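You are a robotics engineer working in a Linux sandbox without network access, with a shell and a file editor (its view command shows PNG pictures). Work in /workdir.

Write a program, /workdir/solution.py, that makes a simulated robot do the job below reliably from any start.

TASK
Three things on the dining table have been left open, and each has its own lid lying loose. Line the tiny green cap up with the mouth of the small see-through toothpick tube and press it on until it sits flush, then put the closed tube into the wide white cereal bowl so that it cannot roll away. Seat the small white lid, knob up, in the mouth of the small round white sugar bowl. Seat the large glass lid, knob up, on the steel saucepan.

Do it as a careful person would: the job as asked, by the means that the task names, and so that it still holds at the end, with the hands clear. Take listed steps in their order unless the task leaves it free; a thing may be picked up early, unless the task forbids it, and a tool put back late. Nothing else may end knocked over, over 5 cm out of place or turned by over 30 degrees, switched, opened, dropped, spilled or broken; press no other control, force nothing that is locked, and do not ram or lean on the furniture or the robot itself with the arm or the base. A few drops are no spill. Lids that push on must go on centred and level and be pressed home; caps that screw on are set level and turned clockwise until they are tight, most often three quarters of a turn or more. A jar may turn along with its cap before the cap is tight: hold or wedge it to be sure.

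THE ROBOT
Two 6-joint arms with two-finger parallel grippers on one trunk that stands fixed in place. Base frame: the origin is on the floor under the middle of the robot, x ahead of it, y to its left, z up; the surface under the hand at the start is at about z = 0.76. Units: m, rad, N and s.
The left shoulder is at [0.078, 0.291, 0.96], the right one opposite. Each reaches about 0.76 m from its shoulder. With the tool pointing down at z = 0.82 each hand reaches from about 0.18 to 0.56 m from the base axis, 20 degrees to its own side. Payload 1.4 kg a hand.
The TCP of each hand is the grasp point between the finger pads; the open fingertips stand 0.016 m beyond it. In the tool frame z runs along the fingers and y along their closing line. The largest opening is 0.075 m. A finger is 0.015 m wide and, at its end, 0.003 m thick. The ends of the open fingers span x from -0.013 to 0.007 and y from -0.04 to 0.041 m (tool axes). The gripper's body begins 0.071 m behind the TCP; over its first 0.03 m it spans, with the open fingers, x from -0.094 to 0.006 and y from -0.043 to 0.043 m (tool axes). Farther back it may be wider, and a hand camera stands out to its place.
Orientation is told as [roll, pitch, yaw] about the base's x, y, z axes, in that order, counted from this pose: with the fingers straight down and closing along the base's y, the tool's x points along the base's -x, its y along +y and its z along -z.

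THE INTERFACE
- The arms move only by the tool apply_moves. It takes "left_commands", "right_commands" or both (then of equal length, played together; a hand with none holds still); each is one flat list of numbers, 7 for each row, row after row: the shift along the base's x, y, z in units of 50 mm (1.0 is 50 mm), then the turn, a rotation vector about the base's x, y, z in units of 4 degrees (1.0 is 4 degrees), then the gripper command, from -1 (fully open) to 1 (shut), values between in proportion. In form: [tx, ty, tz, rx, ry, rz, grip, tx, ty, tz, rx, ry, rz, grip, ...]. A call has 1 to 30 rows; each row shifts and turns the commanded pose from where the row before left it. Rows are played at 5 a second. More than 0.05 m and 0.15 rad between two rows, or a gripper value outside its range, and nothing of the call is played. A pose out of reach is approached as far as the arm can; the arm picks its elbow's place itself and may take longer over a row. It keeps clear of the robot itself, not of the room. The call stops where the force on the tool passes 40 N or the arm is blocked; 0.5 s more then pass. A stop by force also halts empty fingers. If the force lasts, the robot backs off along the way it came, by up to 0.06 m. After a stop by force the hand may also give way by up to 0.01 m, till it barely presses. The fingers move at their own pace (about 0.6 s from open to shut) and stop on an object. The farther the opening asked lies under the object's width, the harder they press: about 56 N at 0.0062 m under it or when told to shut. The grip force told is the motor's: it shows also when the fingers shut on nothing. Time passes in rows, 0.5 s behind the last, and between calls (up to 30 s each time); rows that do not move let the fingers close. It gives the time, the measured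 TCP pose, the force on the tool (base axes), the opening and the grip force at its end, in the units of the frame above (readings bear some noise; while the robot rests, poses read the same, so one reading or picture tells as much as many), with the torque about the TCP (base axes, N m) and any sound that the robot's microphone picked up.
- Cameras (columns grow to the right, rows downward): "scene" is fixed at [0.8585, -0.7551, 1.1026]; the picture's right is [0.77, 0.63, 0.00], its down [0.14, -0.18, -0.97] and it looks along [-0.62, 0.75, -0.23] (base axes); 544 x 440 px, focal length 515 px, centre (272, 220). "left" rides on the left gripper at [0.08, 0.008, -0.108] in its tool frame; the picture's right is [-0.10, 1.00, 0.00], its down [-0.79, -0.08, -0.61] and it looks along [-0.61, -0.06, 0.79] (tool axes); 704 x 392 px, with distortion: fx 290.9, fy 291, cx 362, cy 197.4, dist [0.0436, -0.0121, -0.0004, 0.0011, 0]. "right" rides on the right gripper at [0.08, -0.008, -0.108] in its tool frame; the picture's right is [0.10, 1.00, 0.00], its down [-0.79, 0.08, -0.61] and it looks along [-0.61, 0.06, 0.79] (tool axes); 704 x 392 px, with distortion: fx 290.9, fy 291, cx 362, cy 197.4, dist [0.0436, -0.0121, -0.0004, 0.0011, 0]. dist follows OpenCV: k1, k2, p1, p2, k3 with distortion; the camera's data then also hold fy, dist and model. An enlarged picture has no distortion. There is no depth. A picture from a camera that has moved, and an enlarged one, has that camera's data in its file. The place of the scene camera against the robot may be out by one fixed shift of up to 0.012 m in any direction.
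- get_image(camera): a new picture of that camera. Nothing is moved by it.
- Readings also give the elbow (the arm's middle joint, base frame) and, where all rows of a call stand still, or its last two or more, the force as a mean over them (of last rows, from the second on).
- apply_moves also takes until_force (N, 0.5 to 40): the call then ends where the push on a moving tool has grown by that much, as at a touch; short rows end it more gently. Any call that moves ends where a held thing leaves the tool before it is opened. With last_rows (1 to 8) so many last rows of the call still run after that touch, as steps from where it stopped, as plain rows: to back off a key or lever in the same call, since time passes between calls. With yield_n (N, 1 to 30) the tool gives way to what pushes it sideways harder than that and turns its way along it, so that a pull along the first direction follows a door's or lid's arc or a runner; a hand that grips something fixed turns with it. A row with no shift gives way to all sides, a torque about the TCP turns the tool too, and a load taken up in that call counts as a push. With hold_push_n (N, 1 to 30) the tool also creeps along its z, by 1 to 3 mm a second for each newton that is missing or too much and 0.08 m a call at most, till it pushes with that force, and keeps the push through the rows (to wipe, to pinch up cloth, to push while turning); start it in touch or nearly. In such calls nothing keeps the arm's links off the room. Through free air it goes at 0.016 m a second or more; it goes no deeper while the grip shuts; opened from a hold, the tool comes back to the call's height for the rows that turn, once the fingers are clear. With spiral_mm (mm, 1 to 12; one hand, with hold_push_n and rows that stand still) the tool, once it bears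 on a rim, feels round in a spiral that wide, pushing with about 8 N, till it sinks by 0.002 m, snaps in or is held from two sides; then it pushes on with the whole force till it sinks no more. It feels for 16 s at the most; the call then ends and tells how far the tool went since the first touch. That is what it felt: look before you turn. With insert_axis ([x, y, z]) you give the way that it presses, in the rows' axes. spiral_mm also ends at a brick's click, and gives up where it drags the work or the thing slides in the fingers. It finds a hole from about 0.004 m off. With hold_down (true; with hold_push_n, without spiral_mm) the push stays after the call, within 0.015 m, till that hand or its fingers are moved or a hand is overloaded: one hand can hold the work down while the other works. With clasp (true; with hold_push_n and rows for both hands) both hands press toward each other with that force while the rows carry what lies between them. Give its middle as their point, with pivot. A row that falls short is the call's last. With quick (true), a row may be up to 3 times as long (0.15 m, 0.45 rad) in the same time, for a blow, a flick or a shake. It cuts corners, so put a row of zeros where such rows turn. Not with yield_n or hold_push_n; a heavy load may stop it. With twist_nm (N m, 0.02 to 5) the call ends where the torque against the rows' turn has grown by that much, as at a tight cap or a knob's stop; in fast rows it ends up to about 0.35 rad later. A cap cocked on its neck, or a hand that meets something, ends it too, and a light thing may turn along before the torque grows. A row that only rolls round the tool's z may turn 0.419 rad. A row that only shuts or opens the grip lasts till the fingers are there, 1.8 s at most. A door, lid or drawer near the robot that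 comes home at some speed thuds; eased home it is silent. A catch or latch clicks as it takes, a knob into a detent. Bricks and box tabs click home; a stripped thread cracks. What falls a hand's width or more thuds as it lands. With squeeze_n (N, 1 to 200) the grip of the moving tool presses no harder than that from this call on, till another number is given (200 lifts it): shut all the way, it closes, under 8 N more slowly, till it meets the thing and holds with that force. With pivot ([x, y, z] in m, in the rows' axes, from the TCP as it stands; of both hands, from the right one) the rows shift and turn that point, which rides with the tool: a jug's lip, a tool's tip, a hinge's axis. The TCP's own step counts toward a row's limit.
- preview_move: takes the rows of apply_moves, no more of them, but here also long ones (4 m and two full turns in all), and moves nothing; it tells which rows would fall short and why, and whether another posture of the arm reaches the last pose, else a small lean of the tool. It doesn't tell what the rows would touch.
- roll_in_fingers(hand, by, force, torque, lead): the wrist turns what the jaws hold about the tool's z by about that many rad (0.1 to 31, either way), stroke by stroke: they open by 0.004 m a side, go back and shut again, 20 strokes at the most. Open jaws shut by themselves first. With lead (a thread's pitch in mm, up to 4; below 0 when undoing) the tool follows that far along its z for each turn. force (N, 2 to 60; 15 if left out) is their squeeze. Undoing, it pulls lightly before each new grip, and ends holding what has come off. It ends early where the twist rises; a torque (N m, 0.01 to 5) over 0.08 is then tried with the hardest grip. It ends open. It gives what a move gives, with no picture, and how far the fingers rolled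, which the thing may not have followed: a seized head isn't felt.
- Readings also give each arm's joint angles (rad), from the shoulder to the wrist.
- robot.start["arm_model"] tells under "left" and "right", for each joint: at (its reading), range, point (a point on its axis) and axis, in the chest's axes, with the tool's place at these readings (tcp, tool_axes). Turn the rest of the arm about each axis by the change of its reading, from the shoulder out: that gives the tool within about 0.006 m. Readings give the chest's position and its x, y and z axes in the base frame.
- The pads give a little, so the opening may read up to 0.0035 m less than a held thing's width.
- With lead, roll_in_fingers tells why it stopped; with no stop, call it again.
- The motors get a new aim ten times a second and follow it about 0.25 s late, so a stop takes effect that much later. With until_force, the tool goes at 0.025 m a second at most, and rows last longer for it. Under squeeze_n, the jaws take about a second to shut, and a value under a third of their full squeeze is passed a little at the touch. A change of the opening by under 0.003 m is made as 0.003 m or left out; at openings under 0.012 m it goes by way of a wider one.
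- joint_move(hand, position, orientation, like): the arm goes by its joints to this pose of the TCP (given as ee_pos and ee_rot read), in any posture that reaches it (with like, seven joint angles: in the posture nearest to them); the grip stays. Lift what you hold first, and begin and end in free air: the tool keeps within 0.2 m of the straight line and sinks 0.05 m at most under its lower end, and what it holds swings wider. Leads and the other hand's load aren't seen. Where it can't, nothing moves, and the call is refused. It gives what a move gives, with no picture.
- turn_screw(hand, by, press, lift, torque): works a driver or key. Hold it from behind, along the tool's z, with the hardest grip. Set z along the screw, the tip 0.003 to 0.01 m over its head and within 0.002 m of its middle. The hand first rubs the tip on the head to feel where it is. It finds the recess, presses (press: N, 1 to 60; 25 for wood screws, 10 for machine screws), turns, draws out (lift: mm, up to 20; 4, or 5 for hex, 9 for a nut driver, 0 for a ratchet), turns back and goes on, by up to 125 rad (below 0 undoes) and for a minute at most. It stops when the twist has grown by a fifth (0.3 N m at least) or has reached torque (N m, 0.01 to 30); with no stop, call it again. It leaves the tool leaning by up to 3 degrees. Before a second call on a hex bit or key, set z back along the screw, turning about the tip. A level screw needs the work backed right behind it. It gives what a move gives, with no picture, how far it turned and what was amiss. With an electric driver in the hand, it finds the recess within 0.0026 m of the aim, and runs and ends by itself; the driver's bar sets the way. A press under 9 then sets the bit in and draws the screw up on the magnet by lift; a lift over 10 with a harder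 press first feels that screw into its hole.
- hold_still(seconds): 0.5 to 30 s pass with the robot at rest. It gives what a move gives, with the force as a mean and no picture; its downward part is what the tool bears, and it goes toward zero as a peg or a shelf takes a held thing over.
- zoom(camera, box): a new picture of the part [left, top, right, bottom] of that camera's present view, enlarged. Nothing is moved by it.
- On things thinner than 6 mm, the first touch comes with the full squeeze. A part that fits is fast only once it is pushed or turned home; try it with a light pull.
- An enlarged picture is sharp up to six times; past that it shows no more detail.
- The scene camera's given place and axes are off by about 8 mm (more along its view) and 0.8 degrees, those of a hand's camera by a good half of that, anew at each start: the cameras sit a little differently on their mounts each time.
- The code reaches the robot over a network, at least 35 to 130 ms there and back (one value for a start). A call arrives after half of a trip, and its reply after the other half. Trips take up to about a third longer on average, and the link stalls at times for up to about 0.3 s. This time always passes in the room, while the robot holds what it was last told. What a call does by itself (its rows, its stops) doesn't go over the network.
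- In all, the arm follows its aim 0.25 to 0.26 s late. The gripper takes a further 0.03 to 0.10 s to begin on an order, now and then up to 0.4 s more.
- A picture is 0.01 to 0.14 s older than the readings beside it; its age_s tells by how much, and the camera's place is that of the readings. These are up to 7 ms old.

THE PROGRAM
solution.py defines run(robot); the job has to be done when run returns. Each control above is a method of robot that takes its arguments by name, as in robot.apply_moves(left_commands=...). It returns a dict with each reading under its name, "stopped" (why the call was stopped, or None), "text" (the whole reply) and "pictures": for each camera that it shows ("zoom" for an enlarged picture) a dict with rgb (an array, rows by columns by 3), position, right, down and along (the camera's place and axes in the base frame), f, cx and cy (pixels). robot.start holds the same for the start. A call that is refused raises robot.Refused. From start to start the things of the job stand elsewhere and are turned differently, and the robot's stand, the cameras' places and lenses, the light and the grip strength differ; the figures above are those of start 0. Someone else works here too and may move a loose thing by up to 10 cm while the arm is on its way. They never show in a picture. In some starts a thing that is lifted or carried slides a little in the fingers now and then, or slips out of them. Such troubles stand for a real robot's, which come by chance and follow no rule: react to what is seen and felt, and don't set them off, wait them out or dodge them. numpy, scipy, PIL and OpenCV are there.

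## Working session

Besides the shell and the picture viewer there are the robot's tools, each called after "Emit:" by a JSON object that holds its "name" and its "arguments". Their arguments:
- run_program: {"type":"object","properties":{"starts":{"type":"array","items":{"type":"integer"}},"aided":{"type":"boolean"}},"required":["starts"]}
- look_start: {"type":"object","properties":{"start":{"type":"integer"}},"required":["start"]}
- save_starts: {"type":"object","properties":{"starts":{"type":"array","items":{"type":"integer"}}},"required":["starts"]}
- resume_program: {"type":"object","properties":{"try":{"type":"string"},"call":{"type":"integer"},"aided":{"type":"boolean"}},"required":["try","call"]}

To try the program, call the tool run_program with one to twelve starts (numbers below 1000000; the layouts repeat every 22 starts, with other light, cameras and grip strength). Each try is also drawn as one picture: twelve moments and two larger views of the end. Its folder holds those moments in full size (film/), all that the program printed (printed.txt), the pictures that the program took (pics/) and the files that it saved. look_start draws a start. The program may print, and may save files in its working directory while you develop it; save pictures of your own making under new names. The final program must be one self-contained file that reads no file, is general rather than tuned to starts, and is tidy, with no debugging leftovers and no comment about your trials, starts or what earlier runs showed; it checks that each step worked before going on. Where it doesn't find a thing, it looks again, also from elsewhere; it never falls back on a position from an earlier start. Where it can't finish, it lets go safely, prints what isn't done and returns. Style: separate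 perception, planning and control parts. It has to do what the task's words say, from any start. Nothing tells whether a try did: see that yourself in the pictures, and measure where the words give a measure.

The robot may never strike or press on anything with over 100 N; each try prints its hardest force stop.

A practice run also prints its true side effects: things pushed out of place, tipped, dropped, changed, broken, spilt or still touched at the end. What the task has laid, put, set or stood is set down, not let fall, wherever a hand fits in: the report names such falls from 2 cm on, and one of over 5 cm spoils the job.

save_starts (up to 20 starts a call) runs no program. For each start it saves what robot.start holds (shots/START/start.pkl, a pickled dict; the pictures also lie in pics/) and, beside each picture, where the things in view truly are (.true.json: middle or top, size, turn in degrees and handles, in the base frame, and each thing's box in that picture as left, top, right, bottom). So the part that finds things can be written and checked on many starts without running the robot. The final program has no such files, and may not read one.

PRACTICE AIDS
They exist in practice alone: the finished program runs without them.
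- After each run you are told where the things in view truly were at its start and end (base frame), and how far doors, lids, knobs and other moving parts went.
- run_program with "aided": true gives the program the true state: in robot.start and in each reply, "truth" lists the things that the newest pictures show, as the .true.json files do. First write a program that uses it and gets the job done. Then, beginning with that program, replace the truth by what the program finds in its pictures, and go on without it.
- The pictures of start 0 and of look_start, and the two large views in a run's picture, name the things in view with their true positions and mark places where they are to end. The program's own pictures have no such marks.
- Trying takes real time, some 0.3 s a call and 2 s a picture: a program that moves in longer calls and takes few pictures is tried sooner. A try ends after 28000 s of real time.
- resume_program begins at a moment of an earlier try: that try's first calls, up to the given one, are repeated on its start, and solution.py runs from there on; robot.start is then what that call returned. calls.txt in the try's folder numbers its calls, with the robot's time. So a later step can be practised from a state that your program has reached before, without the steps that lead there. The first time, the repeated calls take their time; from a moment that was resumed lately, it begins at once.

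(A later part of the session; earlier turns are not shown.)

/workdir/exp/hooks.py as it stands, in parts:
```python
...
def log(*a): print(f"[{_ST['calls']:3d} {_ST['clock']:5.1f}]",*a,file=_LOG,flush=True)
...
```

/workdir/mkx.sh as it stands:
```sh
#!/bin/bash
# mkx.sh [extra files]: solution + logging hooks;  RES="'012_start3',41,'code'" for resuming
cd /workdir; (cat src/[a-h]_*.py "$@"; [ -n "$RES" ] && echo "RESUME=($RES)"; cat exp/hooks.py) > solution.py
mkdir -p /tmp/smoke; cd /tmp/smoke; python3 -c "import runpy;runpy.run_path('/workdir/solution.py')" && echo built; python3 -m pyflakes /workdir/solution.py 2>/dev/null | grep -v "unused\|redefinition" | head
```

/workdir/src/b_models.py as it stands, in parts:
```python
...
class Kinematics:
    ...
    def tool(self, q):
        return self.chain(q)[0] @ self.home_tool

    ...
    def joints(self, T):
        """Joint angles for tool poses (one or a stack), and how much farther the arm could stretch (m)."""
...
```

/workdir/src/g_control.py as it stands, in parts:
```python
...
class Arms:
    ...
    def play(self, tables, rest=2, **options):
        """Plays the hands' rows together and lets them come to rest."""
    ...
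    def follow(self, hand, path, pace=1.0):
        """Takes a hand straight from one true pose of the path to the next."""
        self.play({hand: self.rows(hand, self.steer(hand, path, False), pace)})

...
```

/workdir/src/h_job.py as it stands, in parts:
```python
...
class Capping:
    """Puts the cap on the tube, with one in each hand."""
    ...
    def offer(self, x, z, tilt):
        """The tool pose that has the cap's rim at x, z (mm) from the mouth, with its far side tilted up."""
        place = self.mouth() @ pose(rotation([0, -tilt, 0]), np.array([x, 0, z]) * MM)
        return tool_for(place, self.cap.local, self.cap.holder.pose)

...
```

```bash
cd /workdir && ./lg 014_start5 "rim|TROUBLE|>> (line|slide|press|pick)|meeting" 170 | head -70
```

```text
[7 16.2] >> pick cap [left] 
[26 47.2] >> pick tube [right] 
[41 71.0] >> line_up
[41 71.0] == meeting tube cap -> [T[440 -124 812]z[0 0.77 -0.64],T[433 -76 821]z[0.32 -0.89 -0.33]] 
[51 92.0] == rim -> [-2.762 0.038 10.157] 
[56 96.9] == rim -> [-3.966 2.296 4.523] 
[60 100.8] == rim -> [-3.347 0.084 4.19 ] 
[60 100.8] >> slide_on
[64 110.0] == rim -> [4.454 -4.382 -0.247] 
[65 113.7] !! TROUBLE in slide_on the cap didn't go over the neck
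[65 113.7] >> line_up
[65 113.7] == meeting tube cap -> [T[440 -122 812]z[0.01 0.77 -0.63],T[433 -77 823]z[0.33 -0.85 -0.4 ]] 
[76 131.6] == rim -> [-2.755 -1.623 10.032] 
[81 136.5] == rim -> [-3.226 1.418 4.092] 
[86 141.0] == rim -> [-3.095 -1.564 4.631] 
[91 145.7] == rim -> [-2.372 1.377 5.246] 
[96 149.9] == rim -> [-2.373 -1.559 4.407] 
[101 154.2] == rim -> [-2.612 -0.83 4.507] 
[101 154.2] >> slide_on
[105 163.1] == rim -> [0.135 -3.508 -0.296] 
[106 166.6] !! TROUBLE in slide_on the cap didn't go over the neck
[106 166.6] >> line_up
[106 166.6] == meeting tube cap -> [T[440 -122 812]z[0.01 0.77 -0.63],T[433 -77 823]z[0.33 -0.86 -0.4 ]] 
[117 185.0] == rim -> [-3.24 -2.513 9.525] 
[122 189.9] == rim -> [-2.044 2.33 4.368] 
[127 194.2] == rim -> [-2.091 -4.958 4.618] 
[131 198.0] == rim -> [-2.888 -0.793 4.64 ] 
[131 198.0] >> slide_on
[135 206.7] == rim -> [0.434 -4.284 -0.456] 
[136 210.2] !! TROUBLE in slide_on the cap didn't go over the neck
[136 210.2] >> line_up
[136 210.2] == meeting tube cap -> [T[440 -122 812]z[0.01 0.77 -0.63],T[433 -77 823]z[0.33 -0.86 -0.4 ]] 
[147 228.6] == rim -> [-2.758 -2.715 9.331] 
[152 233.5] == rim -> [-2.653 1.843 3.713] 
[157 237.8] == rim -> [-3.025 -2.087 4.176] 
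[162 242.3] == rim -> [-2.568 0.449 3.642] 
[167 246.6] == rim -> [-2.031 -1.581 3.886] 
[170 249.0] == rim -> [-2.061 0.1 4.266] 
[170 249.0] >> slide_on
[174 257.7] == rim -> [4.716 -5.876 -0.116] 
[175 261.2] !! TROUBLE in slide_on the cap didn't go over the neck
[175 261.2] >> line_up
[175 261.2] == meeting tube cap -> [T[440 -122 812]z[0 0.77 -0.63],T[433 -77 823]z[0.32 -0.86 -0.4 ]] 
[186 279.9] == rim -> [-2.139 -4.551 9.164] 
[191 284.7] == rim -> [-1.258 -3.45 3.219] 
[196 289.2] == rim -> [-2.4 -2.844 4.27 ] 
[201 293.4] == rim -> [-3.117 1.262 4.218] 
[206 297.9] == rim -> [-2.255 -1.875 4.383] 
[211 302.2] == rim -> [-2.887 -0.804 4.658] 
[211 302.2] >> slide_on
[215 310.8] == rim -> [3.435 -5.018 0.114] 
[216 314.4] !! TROUBLE in slide_on the cap didn't go over the neck
[216 314.4] >> line_up
[216 314.4] == meeting tube cap -> [T[440 -122 812]z[0 0.77 -0.63],T[433 -77 823]z[0.33 -0.86 -0.4 ]] 
```

```bash
cd /workdir && for s in 17 0 1 2 3; do echo == $s; ./lg 014_start$s "rim|TROUBLE|>> (slide|press)|meeting|gap|bedding" 170 | head -24; done
```

```text
== 17
[40 66.4] == meeting tube cap -> [T[402 35 812]z[-0.22 0.75 -0.62],T[397 86 823]z[0.33 -0.85 -0.41]] 
[51 90.7] == rim -> [-3.087 1.459 10.089] 
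[56 95.5] == rim -> [-4.907 1.279 4.879] 
[61 100.2] == rim -> [-3.77 0.437 4.91 ] 
[61 100.2] >> slide_on
[65 109.0] == rim -> [0.003 0.002 -14.596] 
[65 109.0] >> press_home
[71 119.0] == cap_gap left closed tube -> 0.0006 
[71 119.0] #68 gapfits [0.9 0.82 0.82 0.82 0.82 0.45] [36.2, 36.2, 36.2, 36.2, 38.7]
[71 119.0] == bedding left T[18 0 52]z[-0.37 0 -0.93] -> T[574 0 821]z[0.4 -0.72 -0.57] 
[71 119.0] == bedding left T[18 0 52]z[-0.37 0 -0.93] -> T[574 0 821]z[0.4 -0.72 -0.57] 
[77 134.0] == bedding left T[18 0 52]z[-0.36 0 -0.93] -> T[571 -9 824]z[0.61 -0.37 -0.71] 
[149 248.6] !! TROUBLE in seat_lid the saucepan isn't where it was
[157 268.9] !! TROUBLE in seat_lid the saucepan isn't where it was
[165 291.7] !! TROUBLE in seat_lid the saucepan isn't where it was
[173 314.0] !! TROUBLE in seat_lid the saucepan isn't where it was
[181 336.3] !! TROUBLE in seat_lid the glass lid isn't where it was
== 0
[39 69.6] == meeting tube cap -> [T[375 5 840]z[0.23 0.89 -0.39],T[400 46 865]z[-0.23 -0.74 -0.64]] 
[51 92.0] == rim -> [-3.526 2.411 9.646] 
[55 95.8] == rim -> [-3.821 -0.351 5.445] 
[55 95.8] >> slide_on
[59 104.6] == rim -> [0.491 0.198 -15.143] 
[59 104.6] >> press_home
[65 114.4] == cap_gap left closed tube -> 0.0007 
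[65 114.4] #62 gapfits [0.91 0.85 0.85 0.85 0.85 0.56] [36.3, 36.3, 36.3, 36.3, 37.5]
[65 114.4] == bedding left T[16 0 54]z[-0.35 0 -0.94] -> T[511 5 822]z[0.77 -0.03 -0.64] 
[71 127.5] == bedding left T[16 0 54]z[-0.34 0 -0.94] -> T[524 13 826]z[0.27 -0.51 -0.82] 
[142 240.5] !! TROUBLE in seat_lid the saucepan isn't where it was
[150 260.5] !! TROUBLE in seat_lid the saucepan isn't where it was
[158 282.7] !! TROUBLE in seat_lid the saucepan isn't where it was
[166 305.0] !! TROUBLE in seat_lid the saucepan isn't where it was
[174 327.5] !! TROUBLE in seat_lid the saucepan isn't where it was
== 1
[41 72.6] == meeting tube cap -> [T[546 -45 818]z[0.04 0.8 -0.6 ],T[555 5 823]z[0.33 -0.88 -0.34]] 
[51 92.9] == rim -> [-3.046 0.753 11.318] 
[56 98.0] == rim -> [-4.193 2.364 4.532] 
[59 102.2] == rim -> [-3.025 -0.601 5.049] 
[59 102.2] >> slide_on
[63 111.7] == rim -> [1.224 -0.046 -15.044] 
[63 111.7] >> press_home
[69 121.8] == cap_gap left closed tube -> 0.0003 
[69 121.8] #67 gapfits [0.83 0.82 0.82 0.82 0.82 0.42] [35.9, 35.9, 35.9, 35.9, 38.0]
[69 121.8] == bedding left T[29 0 45]z[-0.65 -0.01 -0.76] -> T[720 -20 831]z[0.85 -0.41 -0.34] 
[69 121.8] == bedding left T[29 0 45]z[-0.65 -0.01 -0.76] -> T[720 -20 831]z[0.85 -0.41 -0.34] 
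[75 134.9] == bedding left T[29 0 45]z[-0.64 0 -0.77] -> T[714 -16 831]z[0.85 -0.41 -0.34] 
[175 295.3] !! TROUBLE in seat_lid the saucepan isn't where it was
[183 318.4] !! TROUBLE in seat_lid the saucepan isn't where it was
[191 341.8] !! TROUBLE in seat_lid the saucepan isn't where it was
[199 364.7] !! TROUBLE in seat_lid the saucepan isn't where it was
[207 388.1] !! TROUBLE in seat_lid the saucepan isn't where it was
== 2
[44 75.0] == meeting tube cap -> [T[400 79 823]z[0 0.89 -0.46],T[396 126 844]z[0.34 -0.79 -0.5 ]] 
[55 98.7] == rim -> [-6.152 1.132 10.302] 
[60 102.8] == rim -> [-4.557 0.47 4.546] 
[63 104.8] == rim -> [-3.131 -0.877 5.109] 
[63 104.8] >> slide_on
[67 113.4] == rim -> [1.101 0.155 -15.387] 
[67 113.4] >> press_home
[73 123.0] == cap_gap left closed tube -> 0.0004 
[73 123.0] #73 gapfits [0.88 0.86 0.86 0.86 0.86 0.48] [36.0, 36.0, 36.0, 36.0, 39.0]
[73 123.0] == bedding left T[17 -1 54]z[-0.36 0.01 -0.93] -> T[551 43 822]z[0.8 -0.17 -0.57] 
[79 137.8] == bedding left T[17 0 55]z[-0.35 0 -0.94] -> T[562 40 828]z[0.49 -0.11 -0.87] 
[150 246.7] !! TROUBLE in seat_lid the saucepan isn't where it was
[158 266.5] !! TROUBLE in seat_lid the saucepan isn't where it was
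[166 289.0] !! TROUBLE in seat_lid the saucepan isn't where it was
[174 311.3] !! TROUBLE in seat_lid the saucepan isn't where it was
[182 333.5] !! TROUBLE in seat_lid the saucepan isn't where it was
== 3
[42 76.5] == meeting tube cap -> [T[480 -5 811]z[0 0.78 -0.63],T[474 44 821]z[0.36 -0.87 -0.32]] 
[52 98.4] == rim -> [-3.313 0.537 10.629] 
[57 103.2] == rim -> [-4.709 -0.053 5.899] 
[60 105.8] == rim -> [-2.595 -1.174 5.527] 
[65 110.6] == rim -> [-2.84 0.314 5.898] 
[65 110.6] >> slide_on
[69 120.1] == rim -> [4.486 -0.348 -0.756] 
[70 124.0] !! TROUBLE in slide_on the cap didn't go over the neck
[70 124.0] == meeting tube cap -> [T[480 -3 811]z[0 0.77 -0.63],T[474 44 821]z[0.37 -0.87 -0.32]] 
[81 142.1] == rim -> [-2.479 -0.471 10.051] 
[86 146.7] == rim -> [-3.776 0.647 4.309] 
[86 146.7] >> slide_on
[90 155.9] == rim -> [1.332 -0.202 -13.136] 
[90 155.9] >> press_home
[96 166.7] == cap_gap left closed tube -> 0.0008 
[96 166.7] #99 gapfits [0.84 0.81 0.81 0.81 0.81 0.43] [36.4, 36.4, 36.4, 36.4, 39.2]
[96 166.7] == bedding left T[14 0 52]z[-0.37 0 -0.93] -> T[662 -10 818]z[0.73 -0.38 -0.57] 
[96 166.7] == bedding left T[14 0 52]z[-0.37 0 -0.93] -> T[662 -10 818]z[0.73 -0.38 -0.57] 
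[102 181.5] == bedding left T[13 0 52]z[-0.35 0 -0.94] -> T[661 -11 818]z[0.73 -0.38 -0.57] 
[112 203.1] !! TROUBLE in look_at row 13 steps farther than a row can; nothing moved
[112 203.1] !! TROUBLE in look_at row 13 steps farther than a row can; nothing moved
[112 203.1] !! TROUBLE in look_at row 13 steps farther than a row can; nothing moved
[112 203.1] !! TROUBLE in look_at row 13 steps farther than a row can; nothing moved
[112 203.1] !! TROUBLE in look_at row 13 steps farther than a row can; nothing moved
```

```bash
cd /workdir && ./lg 014_start5 "." 215 41 66
```

```text
[41 71.0] #40 track r tube OK f1105 q[0.82 0.82] c0.59 in [0.2 -0.7 -0.2] 0.7 at [513 -94 814] ax [1 0.03 -0.01] err [-3.1 7.2 1.4]
[41 71.0] >> line_up
[41 71.0] == meeting tube cap -> [T[440 -124 812]z[0 0.77 -0.64],T[433 -76 821]z[0.32 -0.89 -0.33]] 
[42 78.2] mv r28 [443 -129 811] F[-3 0 2] o19.8 off [-0.2 -0.6 -0.9] 0.5
[43 84.9] mv l30 [433 -23 853] F[-4 1 3] o21.6 off [0.1 0.9 -1.9] 0.4
[44 84.9] #41 track r tube OK f911 q[0.71 0.71] c0.59 in [0 0 -0.1] 0.0 at [439 -104 811] ax [0.01 0.94 0.34] err [-6.2 6.3 1.9]
[44 84.9] #42 track r cap OK f911 q[0.83 0.36] c0.75 in [1.3 2.4 0.2] 2.1 at [439 -22 839] ax [0.04 0.93 0.35] err [-5.8 4.5 1 ]
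[45 84.9] #43 track l cap OK f602 q[0.85 0.85] c0.43 in [0 0 0.1] 0.1 at [440 -23 839] ax [0.03 0.93 0.35] err [-5.4 3.7 0.8]
[45 84.9] #44 track l tube OK f602 q[0.73 0.73] c0.86 in [-1.3 -1.3 1.9] 0.5 at [439 -105 810] ax [0 0.94 0.33] err [-5.6 4.8 0.9]
[46 88.8] mv l9 [423 -53 842] F[0 1 3] o21.6 off [-0.7 0.8 -2.6] 0.6
[47 88.8] #45 track r tube OK f973 q[0.73] c0.59 in [0 0 0.1] 0.1 at [439 -105 810] ax [0 0.94 0.33] err [-5.7 5.8 0.8]
[47 88.8] #46 track r cap OK f973 q[0.79 0.41] c0.47 in [-1.7 -1.5 -0.2] 0.3 at [435 -49 825] ax [-0.25 0.92 0.31] err [-6.2 2.8 0.8]
[48 88.8] #47 track l cap OK f596 q[0.83] c0.44 in [0 0 -0.1] 0.3 at [435 -50 825] ax [-0.25 0.92 0.31] err [-6.1 2.1 1 ]
[48 88.8] #48 track l tube OK f596 q[0.69 0.69] c0.81 in [-1.3 -2.1 1.3] 0.2 at [439 -106 810] ax [0 0.94 0.33] err [-6.4 5.4 1 ]
[49 92.0] mv l4 [421 -69 842] F[-1 2 3] o21.6 off [-0.3 -0.3 0.1] 0.4
[50 92.0] #49 track r tube OK f973 q[0.74] c0.59 in [0 0 0.1] 0.0 at [438 -106 810] ax [0 0.94 0.33] err [-6.5 5.4 0.9]
[50 92.0] #50 track r cap OK f973 q[0.74 0.74] c0.40 in [0 -0.4 -0.3] 0.1 at [433 -64 824] ax [-0.26 0.92 0.3 ] err [-6 5.1 1.7]
[51 92.0] #51 track l cap OK f660 q[0.83] c0.44 in [0 0 -0.1] 0.1 at [433 -65 824] ax [-0.25 0.92 0.3 ] err [-5.6 4.4 1.9]
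[51 92.0] #52 track l tube OK f660 q[0.69 0.69] c0.73 in [-0.2 -0.2 0.3] 0.1 at [438 -106 810] ax [0 0.94 0.33] err [-6.5 5.4 2 ]
[51 92.0] == rim -> [-2.762 0.038 10.157] 
[52 94.9] mv l2 [421 -75 842] F[-1 2 2] o21.6 off [0 -0.2 1.4] 0.4
[53 95.9] mv l2 [421 -74 839] F[-2 2 2] o21.6 off [-0.2 -0.2 -1.7] 0.1
[54 96.9] mv l2 [420 -74 838] F[1 -1 -2] o21.6 off [-0.7 0.3 -2 ] 0.2
[55 96.9] #53 track r tube OK f1016 q[0.74] c0.59 in [0 0 0.1] 0.0 at [438 -106 810] ax [0 0.94 0.33] err [-5.5 5.5 1.8]
[55 96.9] #54 track r cap MISS f1016 q[0.81 0.81] c0.17 
[56 96.9] #55 track l cap OK f695 q[0.83] c0.45 in [0 0 -0.1] 0.0 at [433 -69 820] ax [-0.26 0.92 0.3 ] err [-6.2 4.9 2.4]
[56 96.9] #56 track l tube OK f695 q[0.74 0.74] c0.53 in [-1 0.2 0.5] 0.1 at [439 -106 810] ax [0 0.94 0.33] err [-5.4 5.4 2.1]
[56 96.9] == rim -> [-3.966 2.296 4.523] 
[57 99.8] mv l2 [421 -73 840] F[1 -2 -2] o21.6 off [-0.3 1.1 -1.2] 0.4
[58 100.8] mv l2 [422 -74 841] F[-2 0 -3] o21.6 off [0.3 0.4 -0.4] 0.1
[59 100.8] #57 track r tube OK f998 q[0.76] c0.59 in [0 0 0.1] 0.0 at [439 -106 810] ax [0 0.94 0.33] err [-5.3 5.5 2 ]
[59 100.8] #58 track r cap OK f998 q[0.74 0.74] c0.27 in [0.9 -0.2 -0.2] 0.0 at [433 -69 822] ax [-0.26 0.92 0.29] err [-5.9 6.4 1.7]
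[60 100.8] #59 track l cap OK f691 q[0.83] c0.45 in [0 0 -0.1] 0.0 at [433 -69 822] ax [-0.26 0.92 0.29] err [-5.6 5.6 1.8]
[60 100.8] #60 track l tube OK f691 q[0.72 0.72] c0.54 in [0.1 0.5 0 ] 0.1 at [439 -105 810] ax [0 0.94 0.33] err [-5 5.6 2.1]
[60 100.8] == rim -> [-3.347 0.084 4.19 ] 
[60 100.8] >> slide_on
[61 108.7] mv l30 [436 -87 839] F[-4 4 3] o21.6 off [3.8 5.8 6.1] 0.6
[62 110.0] mv l3 [437 -90 837] F[-2 5 5] o21.6 
[63 110.0] #61 track r tube OK f949 q[0.81 0.81] c0.56 in [0 0 0.1] 0.1 at [442 -113 806] ax [0.01 0.95 0.3 ] err [-6.7 7.7 2.3]
[63 110.0] #62 track r cap OK f949 q[0.77 0.77] c0.31 in [-0.6 1 0.2] 1.1 at [446 -87 820] ax [-0.03 0.95 0.32] err [-6.9 3.1 1.4]
[64 110.0] #63 track l cap OK f748 q[0.83 0.83] c0.37 in [0 -0.1 0 ] 0.4 at [447 -88 820] ax [-0.02 0.95 0.32] err [-6.4 2.3 1.2]
[64 110.0] #64 track l tube OK f748 q[0.78 0.48] c0.56 in [-1.4 -3.7 2.3] 0.3 at [442 -116 806] ax [0.01 0.95 0.3 ] err [-6.5 5.3 1.7]
[64 110.0] == rim -> [4.454 -4.382 -0.247] 
[65 113.7] mv l7 [438 -52 843] F[4 -2 -5] o21.6 off [-1.6 -0.2 -5.1] 0.6
[65 113.7] !! TROUBLE in slide_on the cap didn't go over the neck
[65 113.7] >> stow_tube
[65 113.7] >> fetch_both
[65 113.7] >> locate tube cap
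[65 113.7] >> line_up
[65 113.7] == meeting tube cap -> [T[440 -122 812]z[0.01 0.77 -0.63],T[433 -77 823]z[0.33 -0.85 -0.4 ]] 
[66 118.0] mv l15 [438 29 868] F[3 -2 -3] o21.6 off [-2.2 -1.1 -4.6] 0.7
```

```bash
cd /workdir && sed -n 50,62p runs/014_start5/calls.txt; cat > exp/fr.py <<'EOF'

def fr_exp(job):
    sk=job.skills; arms=sk.arms; c=Capping(sk); hand=c.cap.holder; K=hand.kinematics
    def rep(tag,q0):
        q=K.joints(hand.reading)[0]; log('FR',tag,'dq',np.round((q-q0)*1000,1),'strain',np.round((K.joints(arms.aims[hand])[0]-q)*1000,1))
    q0=K.joints(hand.reading)[0]; rep('start',q0)
    arms.follow(hand,[c.offer(-3,25,c.TILT)],0.4); rep('back',q0)
    base=K.joints(hand.reading)[0]
    # plain joint-space steps
    for amp in (20,-20,22,24,25,-22,-24,-25,20,-20):
        q0=K.joints(hand.reading)[0]
        arms.play({hand:arms.rows(hand,[K.tool(base+amp*np.array([.3,1,.7,.5,.4,.4])/1000)],0.25)},rest=1); rep(f'step{amp}',q0)
    q0=K.joints(hand.reading)[0]; arms.play({hand:[]},rest=10); rep('wait',q0)
    for hold,first in ((1,1),(1,-1),(2,1),(2,-1)):
        rows=[K.tool(base+first*(-1)**k*a*np.array([.3,1,.7,.5,.4,.4])/1000) for k,a in enumerate(np.linspace(24,10,10)) for _ in range(hold)]+[K.tool(base)]
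        arms.play({hand:rows},rest=1); rep(f'dither{hold},{first}',base)
    raise SystemExit
EOF
RES="'014_start5',60,'fr_exp(job)'" ./mkx.sh exp/fr.py
```

```text
50 92.2 s zoom
51 92.8 s zoom
52 94.9 s apply_moves
53 95.9 s apply_moves
54 96.9 s apply_moves
55 97.0 s zoom
56 98.2 s zoom
57 99.8 s apply_moves
58 100.8 s apply_moves
59 101.0 s zoom
60 101.6 s zoom
61 108.7 s apply_moves
62 110.0 s apply_moves
built
```

Emit:
{"name": "resume_program", "arguments": {"try": "014_start5", "call": 60, "aided": true}}

```text
start 5: the program ran to its end; ended at 136 s after 16 calls; force stops 0; side effects: pick tube is still touched; pick tube/cap is still touched; picture: runs/015_start5/film.png
truly, at the start (base frame, m): sugar bowl lid middle [0.437, -0.338, 0.778], turned 15.0 degrees; sugar bowl middle [0.661, -0.392, 0.792], turned -10.0 degrees; toothpick tube middle [0.525, -0.101, 0.77], turned 90.0 degrees; cereal bowl middle [0.648, -0.099, 0.794], turned -180.0 degrees; saucepan lid middle [0.372, 0.094, 0.789], turned 180.0 degrees; saucepan middle [0.63, 0.213, 0.809], turned 90.0 degrees; lid middle [0.5, -0.01, 0.769], turned 90.0 degrees
truly, at the end (base frame, m): sugar bowl lid middle [0.437, -0.338, 0.778], turned 15.0 degrees; sugar bowl middle [0.661, -0.392, 0.792], turned -10.0 degrees; toothpick tube middle [0.444, -0.111, 0.807], turned 160.0 degrees; cereal bowl middle [0.648, -0.099, 0.794], turned -180.0 degrees; saucepan lid middle [0.372, 0.094, 0.789], turned 180.0 degrees; saucepan middle [0.63, 0.213, 0.809], turned 90.0 degrees; lid middle [0.439, -0.054, 0.821], turned 171.0 degrees
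```

```bash
cd /workdir && ./lg 015_start5 "FR|Trace|Error" 200
```

```text
[60 0.0] FR start dq [0 0 0 0 0 0] strain [-0.2 -16.8 -2.7 0.3 -2.7 -1 ]
[61 103.3] FR back dq [-45.1 -31.8 56.9 -13.7 -36.4 -9.4] strain [-1.1 -20 6.9 -1.7 -5.7 -6.1]
[62 104.8] FR step20 dq [3.2 12 14 0.2 5.5 3.3] strain [2.9 8 0 9.9 2.6 4.6]
[63 106.4] FR step-20 dq [-6.9 -16.4 -22.7 -7.2 -7.2 -8.1] strain [-2.2 -15.6 -5.3 -2.9 -6.3 -3.3]
[64 108.0] FR step22 dq [7.3 19.1 19.4 10.8 8.4 7.2] strain [3.1 7.3 4.7 7.3 2.1 6.3]
[65 109.0] FR step24 dq [0.4 0.6 1 7.9 0.9 0.6] strain [3.3 8.7 5.1 0.4 2 6.5]
[66 110.1] FR step25 dq [-0.2 2.1 -0.7 -1.2 -2.3 0.4] strain [3.8 7.5 6.5 2.1 4.8 6.5]
[67 111.7] FR step-22 dq [-7.3 -25.1 -19.6 -14.2 -9.4 -10.7] strain [-3 -14.3 -6.8 -7.2 -4.6 -1.6]
[68 112.8] FR step-24 dq [-0.1 0.8 -0.9 -10.5 0.6 1.1] strain [-3.5 -17.2 -7.3 2.3 -6 -3.5]
[69 113.8] FR step-25 dq [0.4 0 -2.9 -1.4 0.6 -0.3] strain [-4.2 -18.2 -5.1 3.2 -7 -3.6]
[70 115.4] FR step20 dq [7.5 20.6 25.1 15 11.7 9.6] strain [1.8 6.2 1.4 10.7 -0.7 4.9]
[71 117.0] FR step-20 dq [-7.2 -17.4 -22.9 -6.4 -16.8 -8.7] strain [-3 -16.4 -3.8 -3 0.1 -2.4]
[72 119.7] FR wait dq [-1.4 -1.1 1.3 -0.4 2.6 0.5] strain [-1.7 -15.4 -5 -2.6 -2.5 -2.9]
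[73 122.7] FR dither1,1 dq [1.6 8.4 -1.3 -0.8 0.8 -0.2] strain [-1.5 -8.4 1.3 0.8 -0.8 0.2]
[74 125.8] FR dither1,-1 dq [0.2 2.9 1.5 4 0 -1.2] strain [-0.1 -2.9 -1.4 -4.1 0.1 1.2]
[75 130.8] FR dither2,1 dq [-0.5 6.3 -6.8 0.7 -5 -3.1] strain [0.6 -6.3 6.8 -0.7 5 3 ]
[76 135.8] FR dither2,-1 dq [-1.6 6.1 -1.5 0 -5.4 -2.8] strain [1.7 -6.1 1.6 0 5.4 2.8]
```

```bash
cd /workdir && ./lg 014_start3 "." 190 102 113 | head -34
```

```text
[102 181.5] #103 track l cereal bowl OK f562 q[0.81] c0.50 in [-0.1 0 0.3] 0.0 at [678 -20 794] err [-1.6 -10.5 0.3]
[102 181.5] == bedding left T[13 0 52]z[-0.35 0 -0.94] -> T[661 -11 818]z[0.73 -0.38 -0.57] 
[103 185.0] mv l7 [664 -2 831] F[0 0 2] o21.5 off [0.2 -0.4 2.3] 0.1
[104 186.0] mv l2 [664 -2 826] F[-1 0 1] o21.5 off [0.3 -0.9 0.8] 0.1
[104 186.0] >> lower left T[661 -11 818]z[0.73 -0.38 -0.57]
[105 186.9] mv l2 [663 -2 819] F[1 0 1] o21.5 off [0.1 -0.5 -2.6] 0.3
[106 188.1] mv l3 [662 -1 815] F[0 0 1] o21.5 off [-0.8 0 -2.4] 0.2
[107 189.5] mv l4 [663 -2 814] F[-7 3 1] o21.5 off [0 -0.5 0.2] 0.1
[108 190.5] mv l2 [665 -2 815] F[-7 4 1] o21.5 
[108 190.5] >> let_go left 0.0360 0.0080 0.1745
[109 192.5] mv l3 [665 -2 816] F[0 0 0] o36.5 
[110 195.1] mv l10 [654 4 904] F[-3 2 -2] o36.5 off [0.7 0.2 -5.1] 0.6
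[110 195.1] >> locate closed tube
[110 195.1] >> look_at closed tube 0.2600 closed tube
[110 195.1] == viewpoint left [0.68 -0.021 0.778] -> None 
[110 195.1] == viewpoint right [0.68 -0.021 0.778] -> T[601 -51 879]z[0.49 0.08 -0.87] 
[111 197.1] mv r3 [346 -327 1021] F[2 0 1] o74.9 
[112 203.1] mv l27 [339 332 1020] F[4 0 2] o36.5 off [3.4 -2.7 0.5] 0.1
[112 203.1] REFUSED apply_moves row 13 steps farther than a row can; nothing moved
[112 203.1] !! TROUBLE in look_at row 13 steps farther than a row can; nothing moved
[112 203.1] >> stow_tube
[112 203.1] >> locate closed tube cereal bowl
[112 203.1] >> look_at closed tube 0.2600 closed tube cereal bowl
[112 203.1] == viewpoint right [0.68 -0.021 0.778] -> T[601 -51 879]z[0.49 0.08 -0.87] 
[112 203.1] REFUSED apply_moves row 13 steps farther than a row can; nothing moved
[112 203.1] !! TROUBLE in look_at row 13 steps farther than a row can; nothing moved
[112 203.1] >> stow_tube
[112 203.1] >> locate closed tube cereal bowl
[112 203.1] >> look_at closed tube 0.2600 closed tube cereal bowl
[112 203.1] == viewpoint right [0.68 -0.021 0.778] -> T[601 -51 879]z[0.49 0.08 -0.87] 
[112 203.1] REFUSED apply_moves row 13 steps farther than a row can; nothing moved
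[112 203.1] !! TROUBLE in look_at row 13 steps farther than a row can; nothing moved
[112 203.1] >> stow_tube
[112 203.1] >> locate closed tube cereal bowl
```

```bash
cd /workdir && ./lg 014_start0 "." 190 126 143 | tail -32
```

```text
[126 222.4] mv l5 [321 286 840] F[0 2 2] o63.0 off [-0.9 0.6 -2.7] 0.4
[127 222.4] #105 track l glass lid OK f566 q[0.86 0.39] c0.69 in [-1 -0.4 0.8] 0.1 at [319 276 789] err [-8 7.4 0 ]
[128 223.9] mv l3 [322 276 824] F[0 1 2] o63.0 off [-1.6 -0.6 -2.8] 0.3
[129 223.9] #106 track l glass lid OK f517 q[0.87 0.87] c0.67 in [-0.3 -0.2 0.5] 0.0 at [319 276 789] err [-7.9 7.2 0 ]
[130 225.6] mv l3 [322 271 812] F[0 1 1] o63.0 off [-2.7 0.4 -3 ] 0.6
[131 226.8] mv l3 [323 271 814] F[0 1 -2] o63.0 off [-1.4 0 -1.8] 0.4
[132 227.8] mv l2 [327 270 817] F[2 1 -2] o63.0 off [1.9 -0.4 1.1] 0.4
[133 227.8] #107 track l glass lid OK f497 q[0.85 0.85] c0.66 in [0 0 0.5] 0.0 at [319 276 789] err [-7.9 7.1 0 ]
[134 229.2] mv l2 [325 271 814] F[-2 1 2] o63.0 off [0.1 0.6 -1.1] 0.3
[135 230.2] mv l2 [324 271 815] F[2 1 -3] o63.0 off [-0.5 0.2 -0.7] 0.3
[136 231.6] mv l3 [325 271 815] F[0 0 0] o40.0 {'squeeze_n': 55} 
[137 233.4] mv l6 [325 271 841] F[0 0 -5] o40.0 off [0.3 0.1 -2.6] 0.2
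[138 233.4] #108 track l glass lid OK f489 q[0.86 0.86] c0.63 in [0 -0.9 0.4] 0.1 at [319 276 814] ax [0.01 0 1 ] err [-7.3 7.1 -0.1]
[138 233.4] >> locate saucepan
[139 240.5] mv l30 [529 223 936] F[-4 1 -3] o40.0 off [1.2 -0.6 -1.5] 0.5
[140 240.5] #109 track l cereal bowl OK f291 q[0.92 0.92] c0.63 in [2.5 1.7 0.8] 0.2 at [530 3 794] err [-0.4 12.6 -0.2]
[141 240.5] #110 track l glass lid OK f497 q[0.84 0.84] c0.63 in [0 0 0.2] 0.0 at [525 236 903] ax [-0.01 0.01 1 ] err [-4.6 10.3 -2.8]
[142 240.5] #111 track l glass lid OK f497 q[0.84] c0.63 in [0 0 0.1] 0.0 at [526 236 903] ax [-0.01 0.01 1 ] err [-4.5 10.3 -2.9]
[142 240.5] !! TROUBLE in seat_lid the saucepan isn't where it was
[142 240.5] >> seat_lid glass lid saucepan
[142 240.5] >> locate glass lid saucepan
[142 240.5] >> look_at saucepan 0.2600 glass lid saucepan
[142 240.5] == viewpoint right [0.524 0.241 0.805] -> T[452 152 866]z[0.38 0.78 -0.5 ] 
[143 245.8] mv l15 [432 306 963] F[6 0 -1] o40.0 off [0.3 -0.5 -2.1] 0.3
```

```bash
cd /workdir && ./lg 014_start0 "#" 150 143 147 | head -8; python3 show.py 014_start0 109n 110 112n 113 s=0.9
```

```text
[145 249.8] #112 track r cereal bowl OK f291 q[0.8 0.7] c0.21 in [3.8 -0.3 0.8] 0.3 at [529 2 794] err [-0.6 12.5 -0.1]
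[145 249.8] #113 track r saucepan OK f291 q[0.56 0.56] c0.98 in [2.6 1.7 1.2] 0.5 at [525 240 805] err [-5 9.9 -3.6]
```

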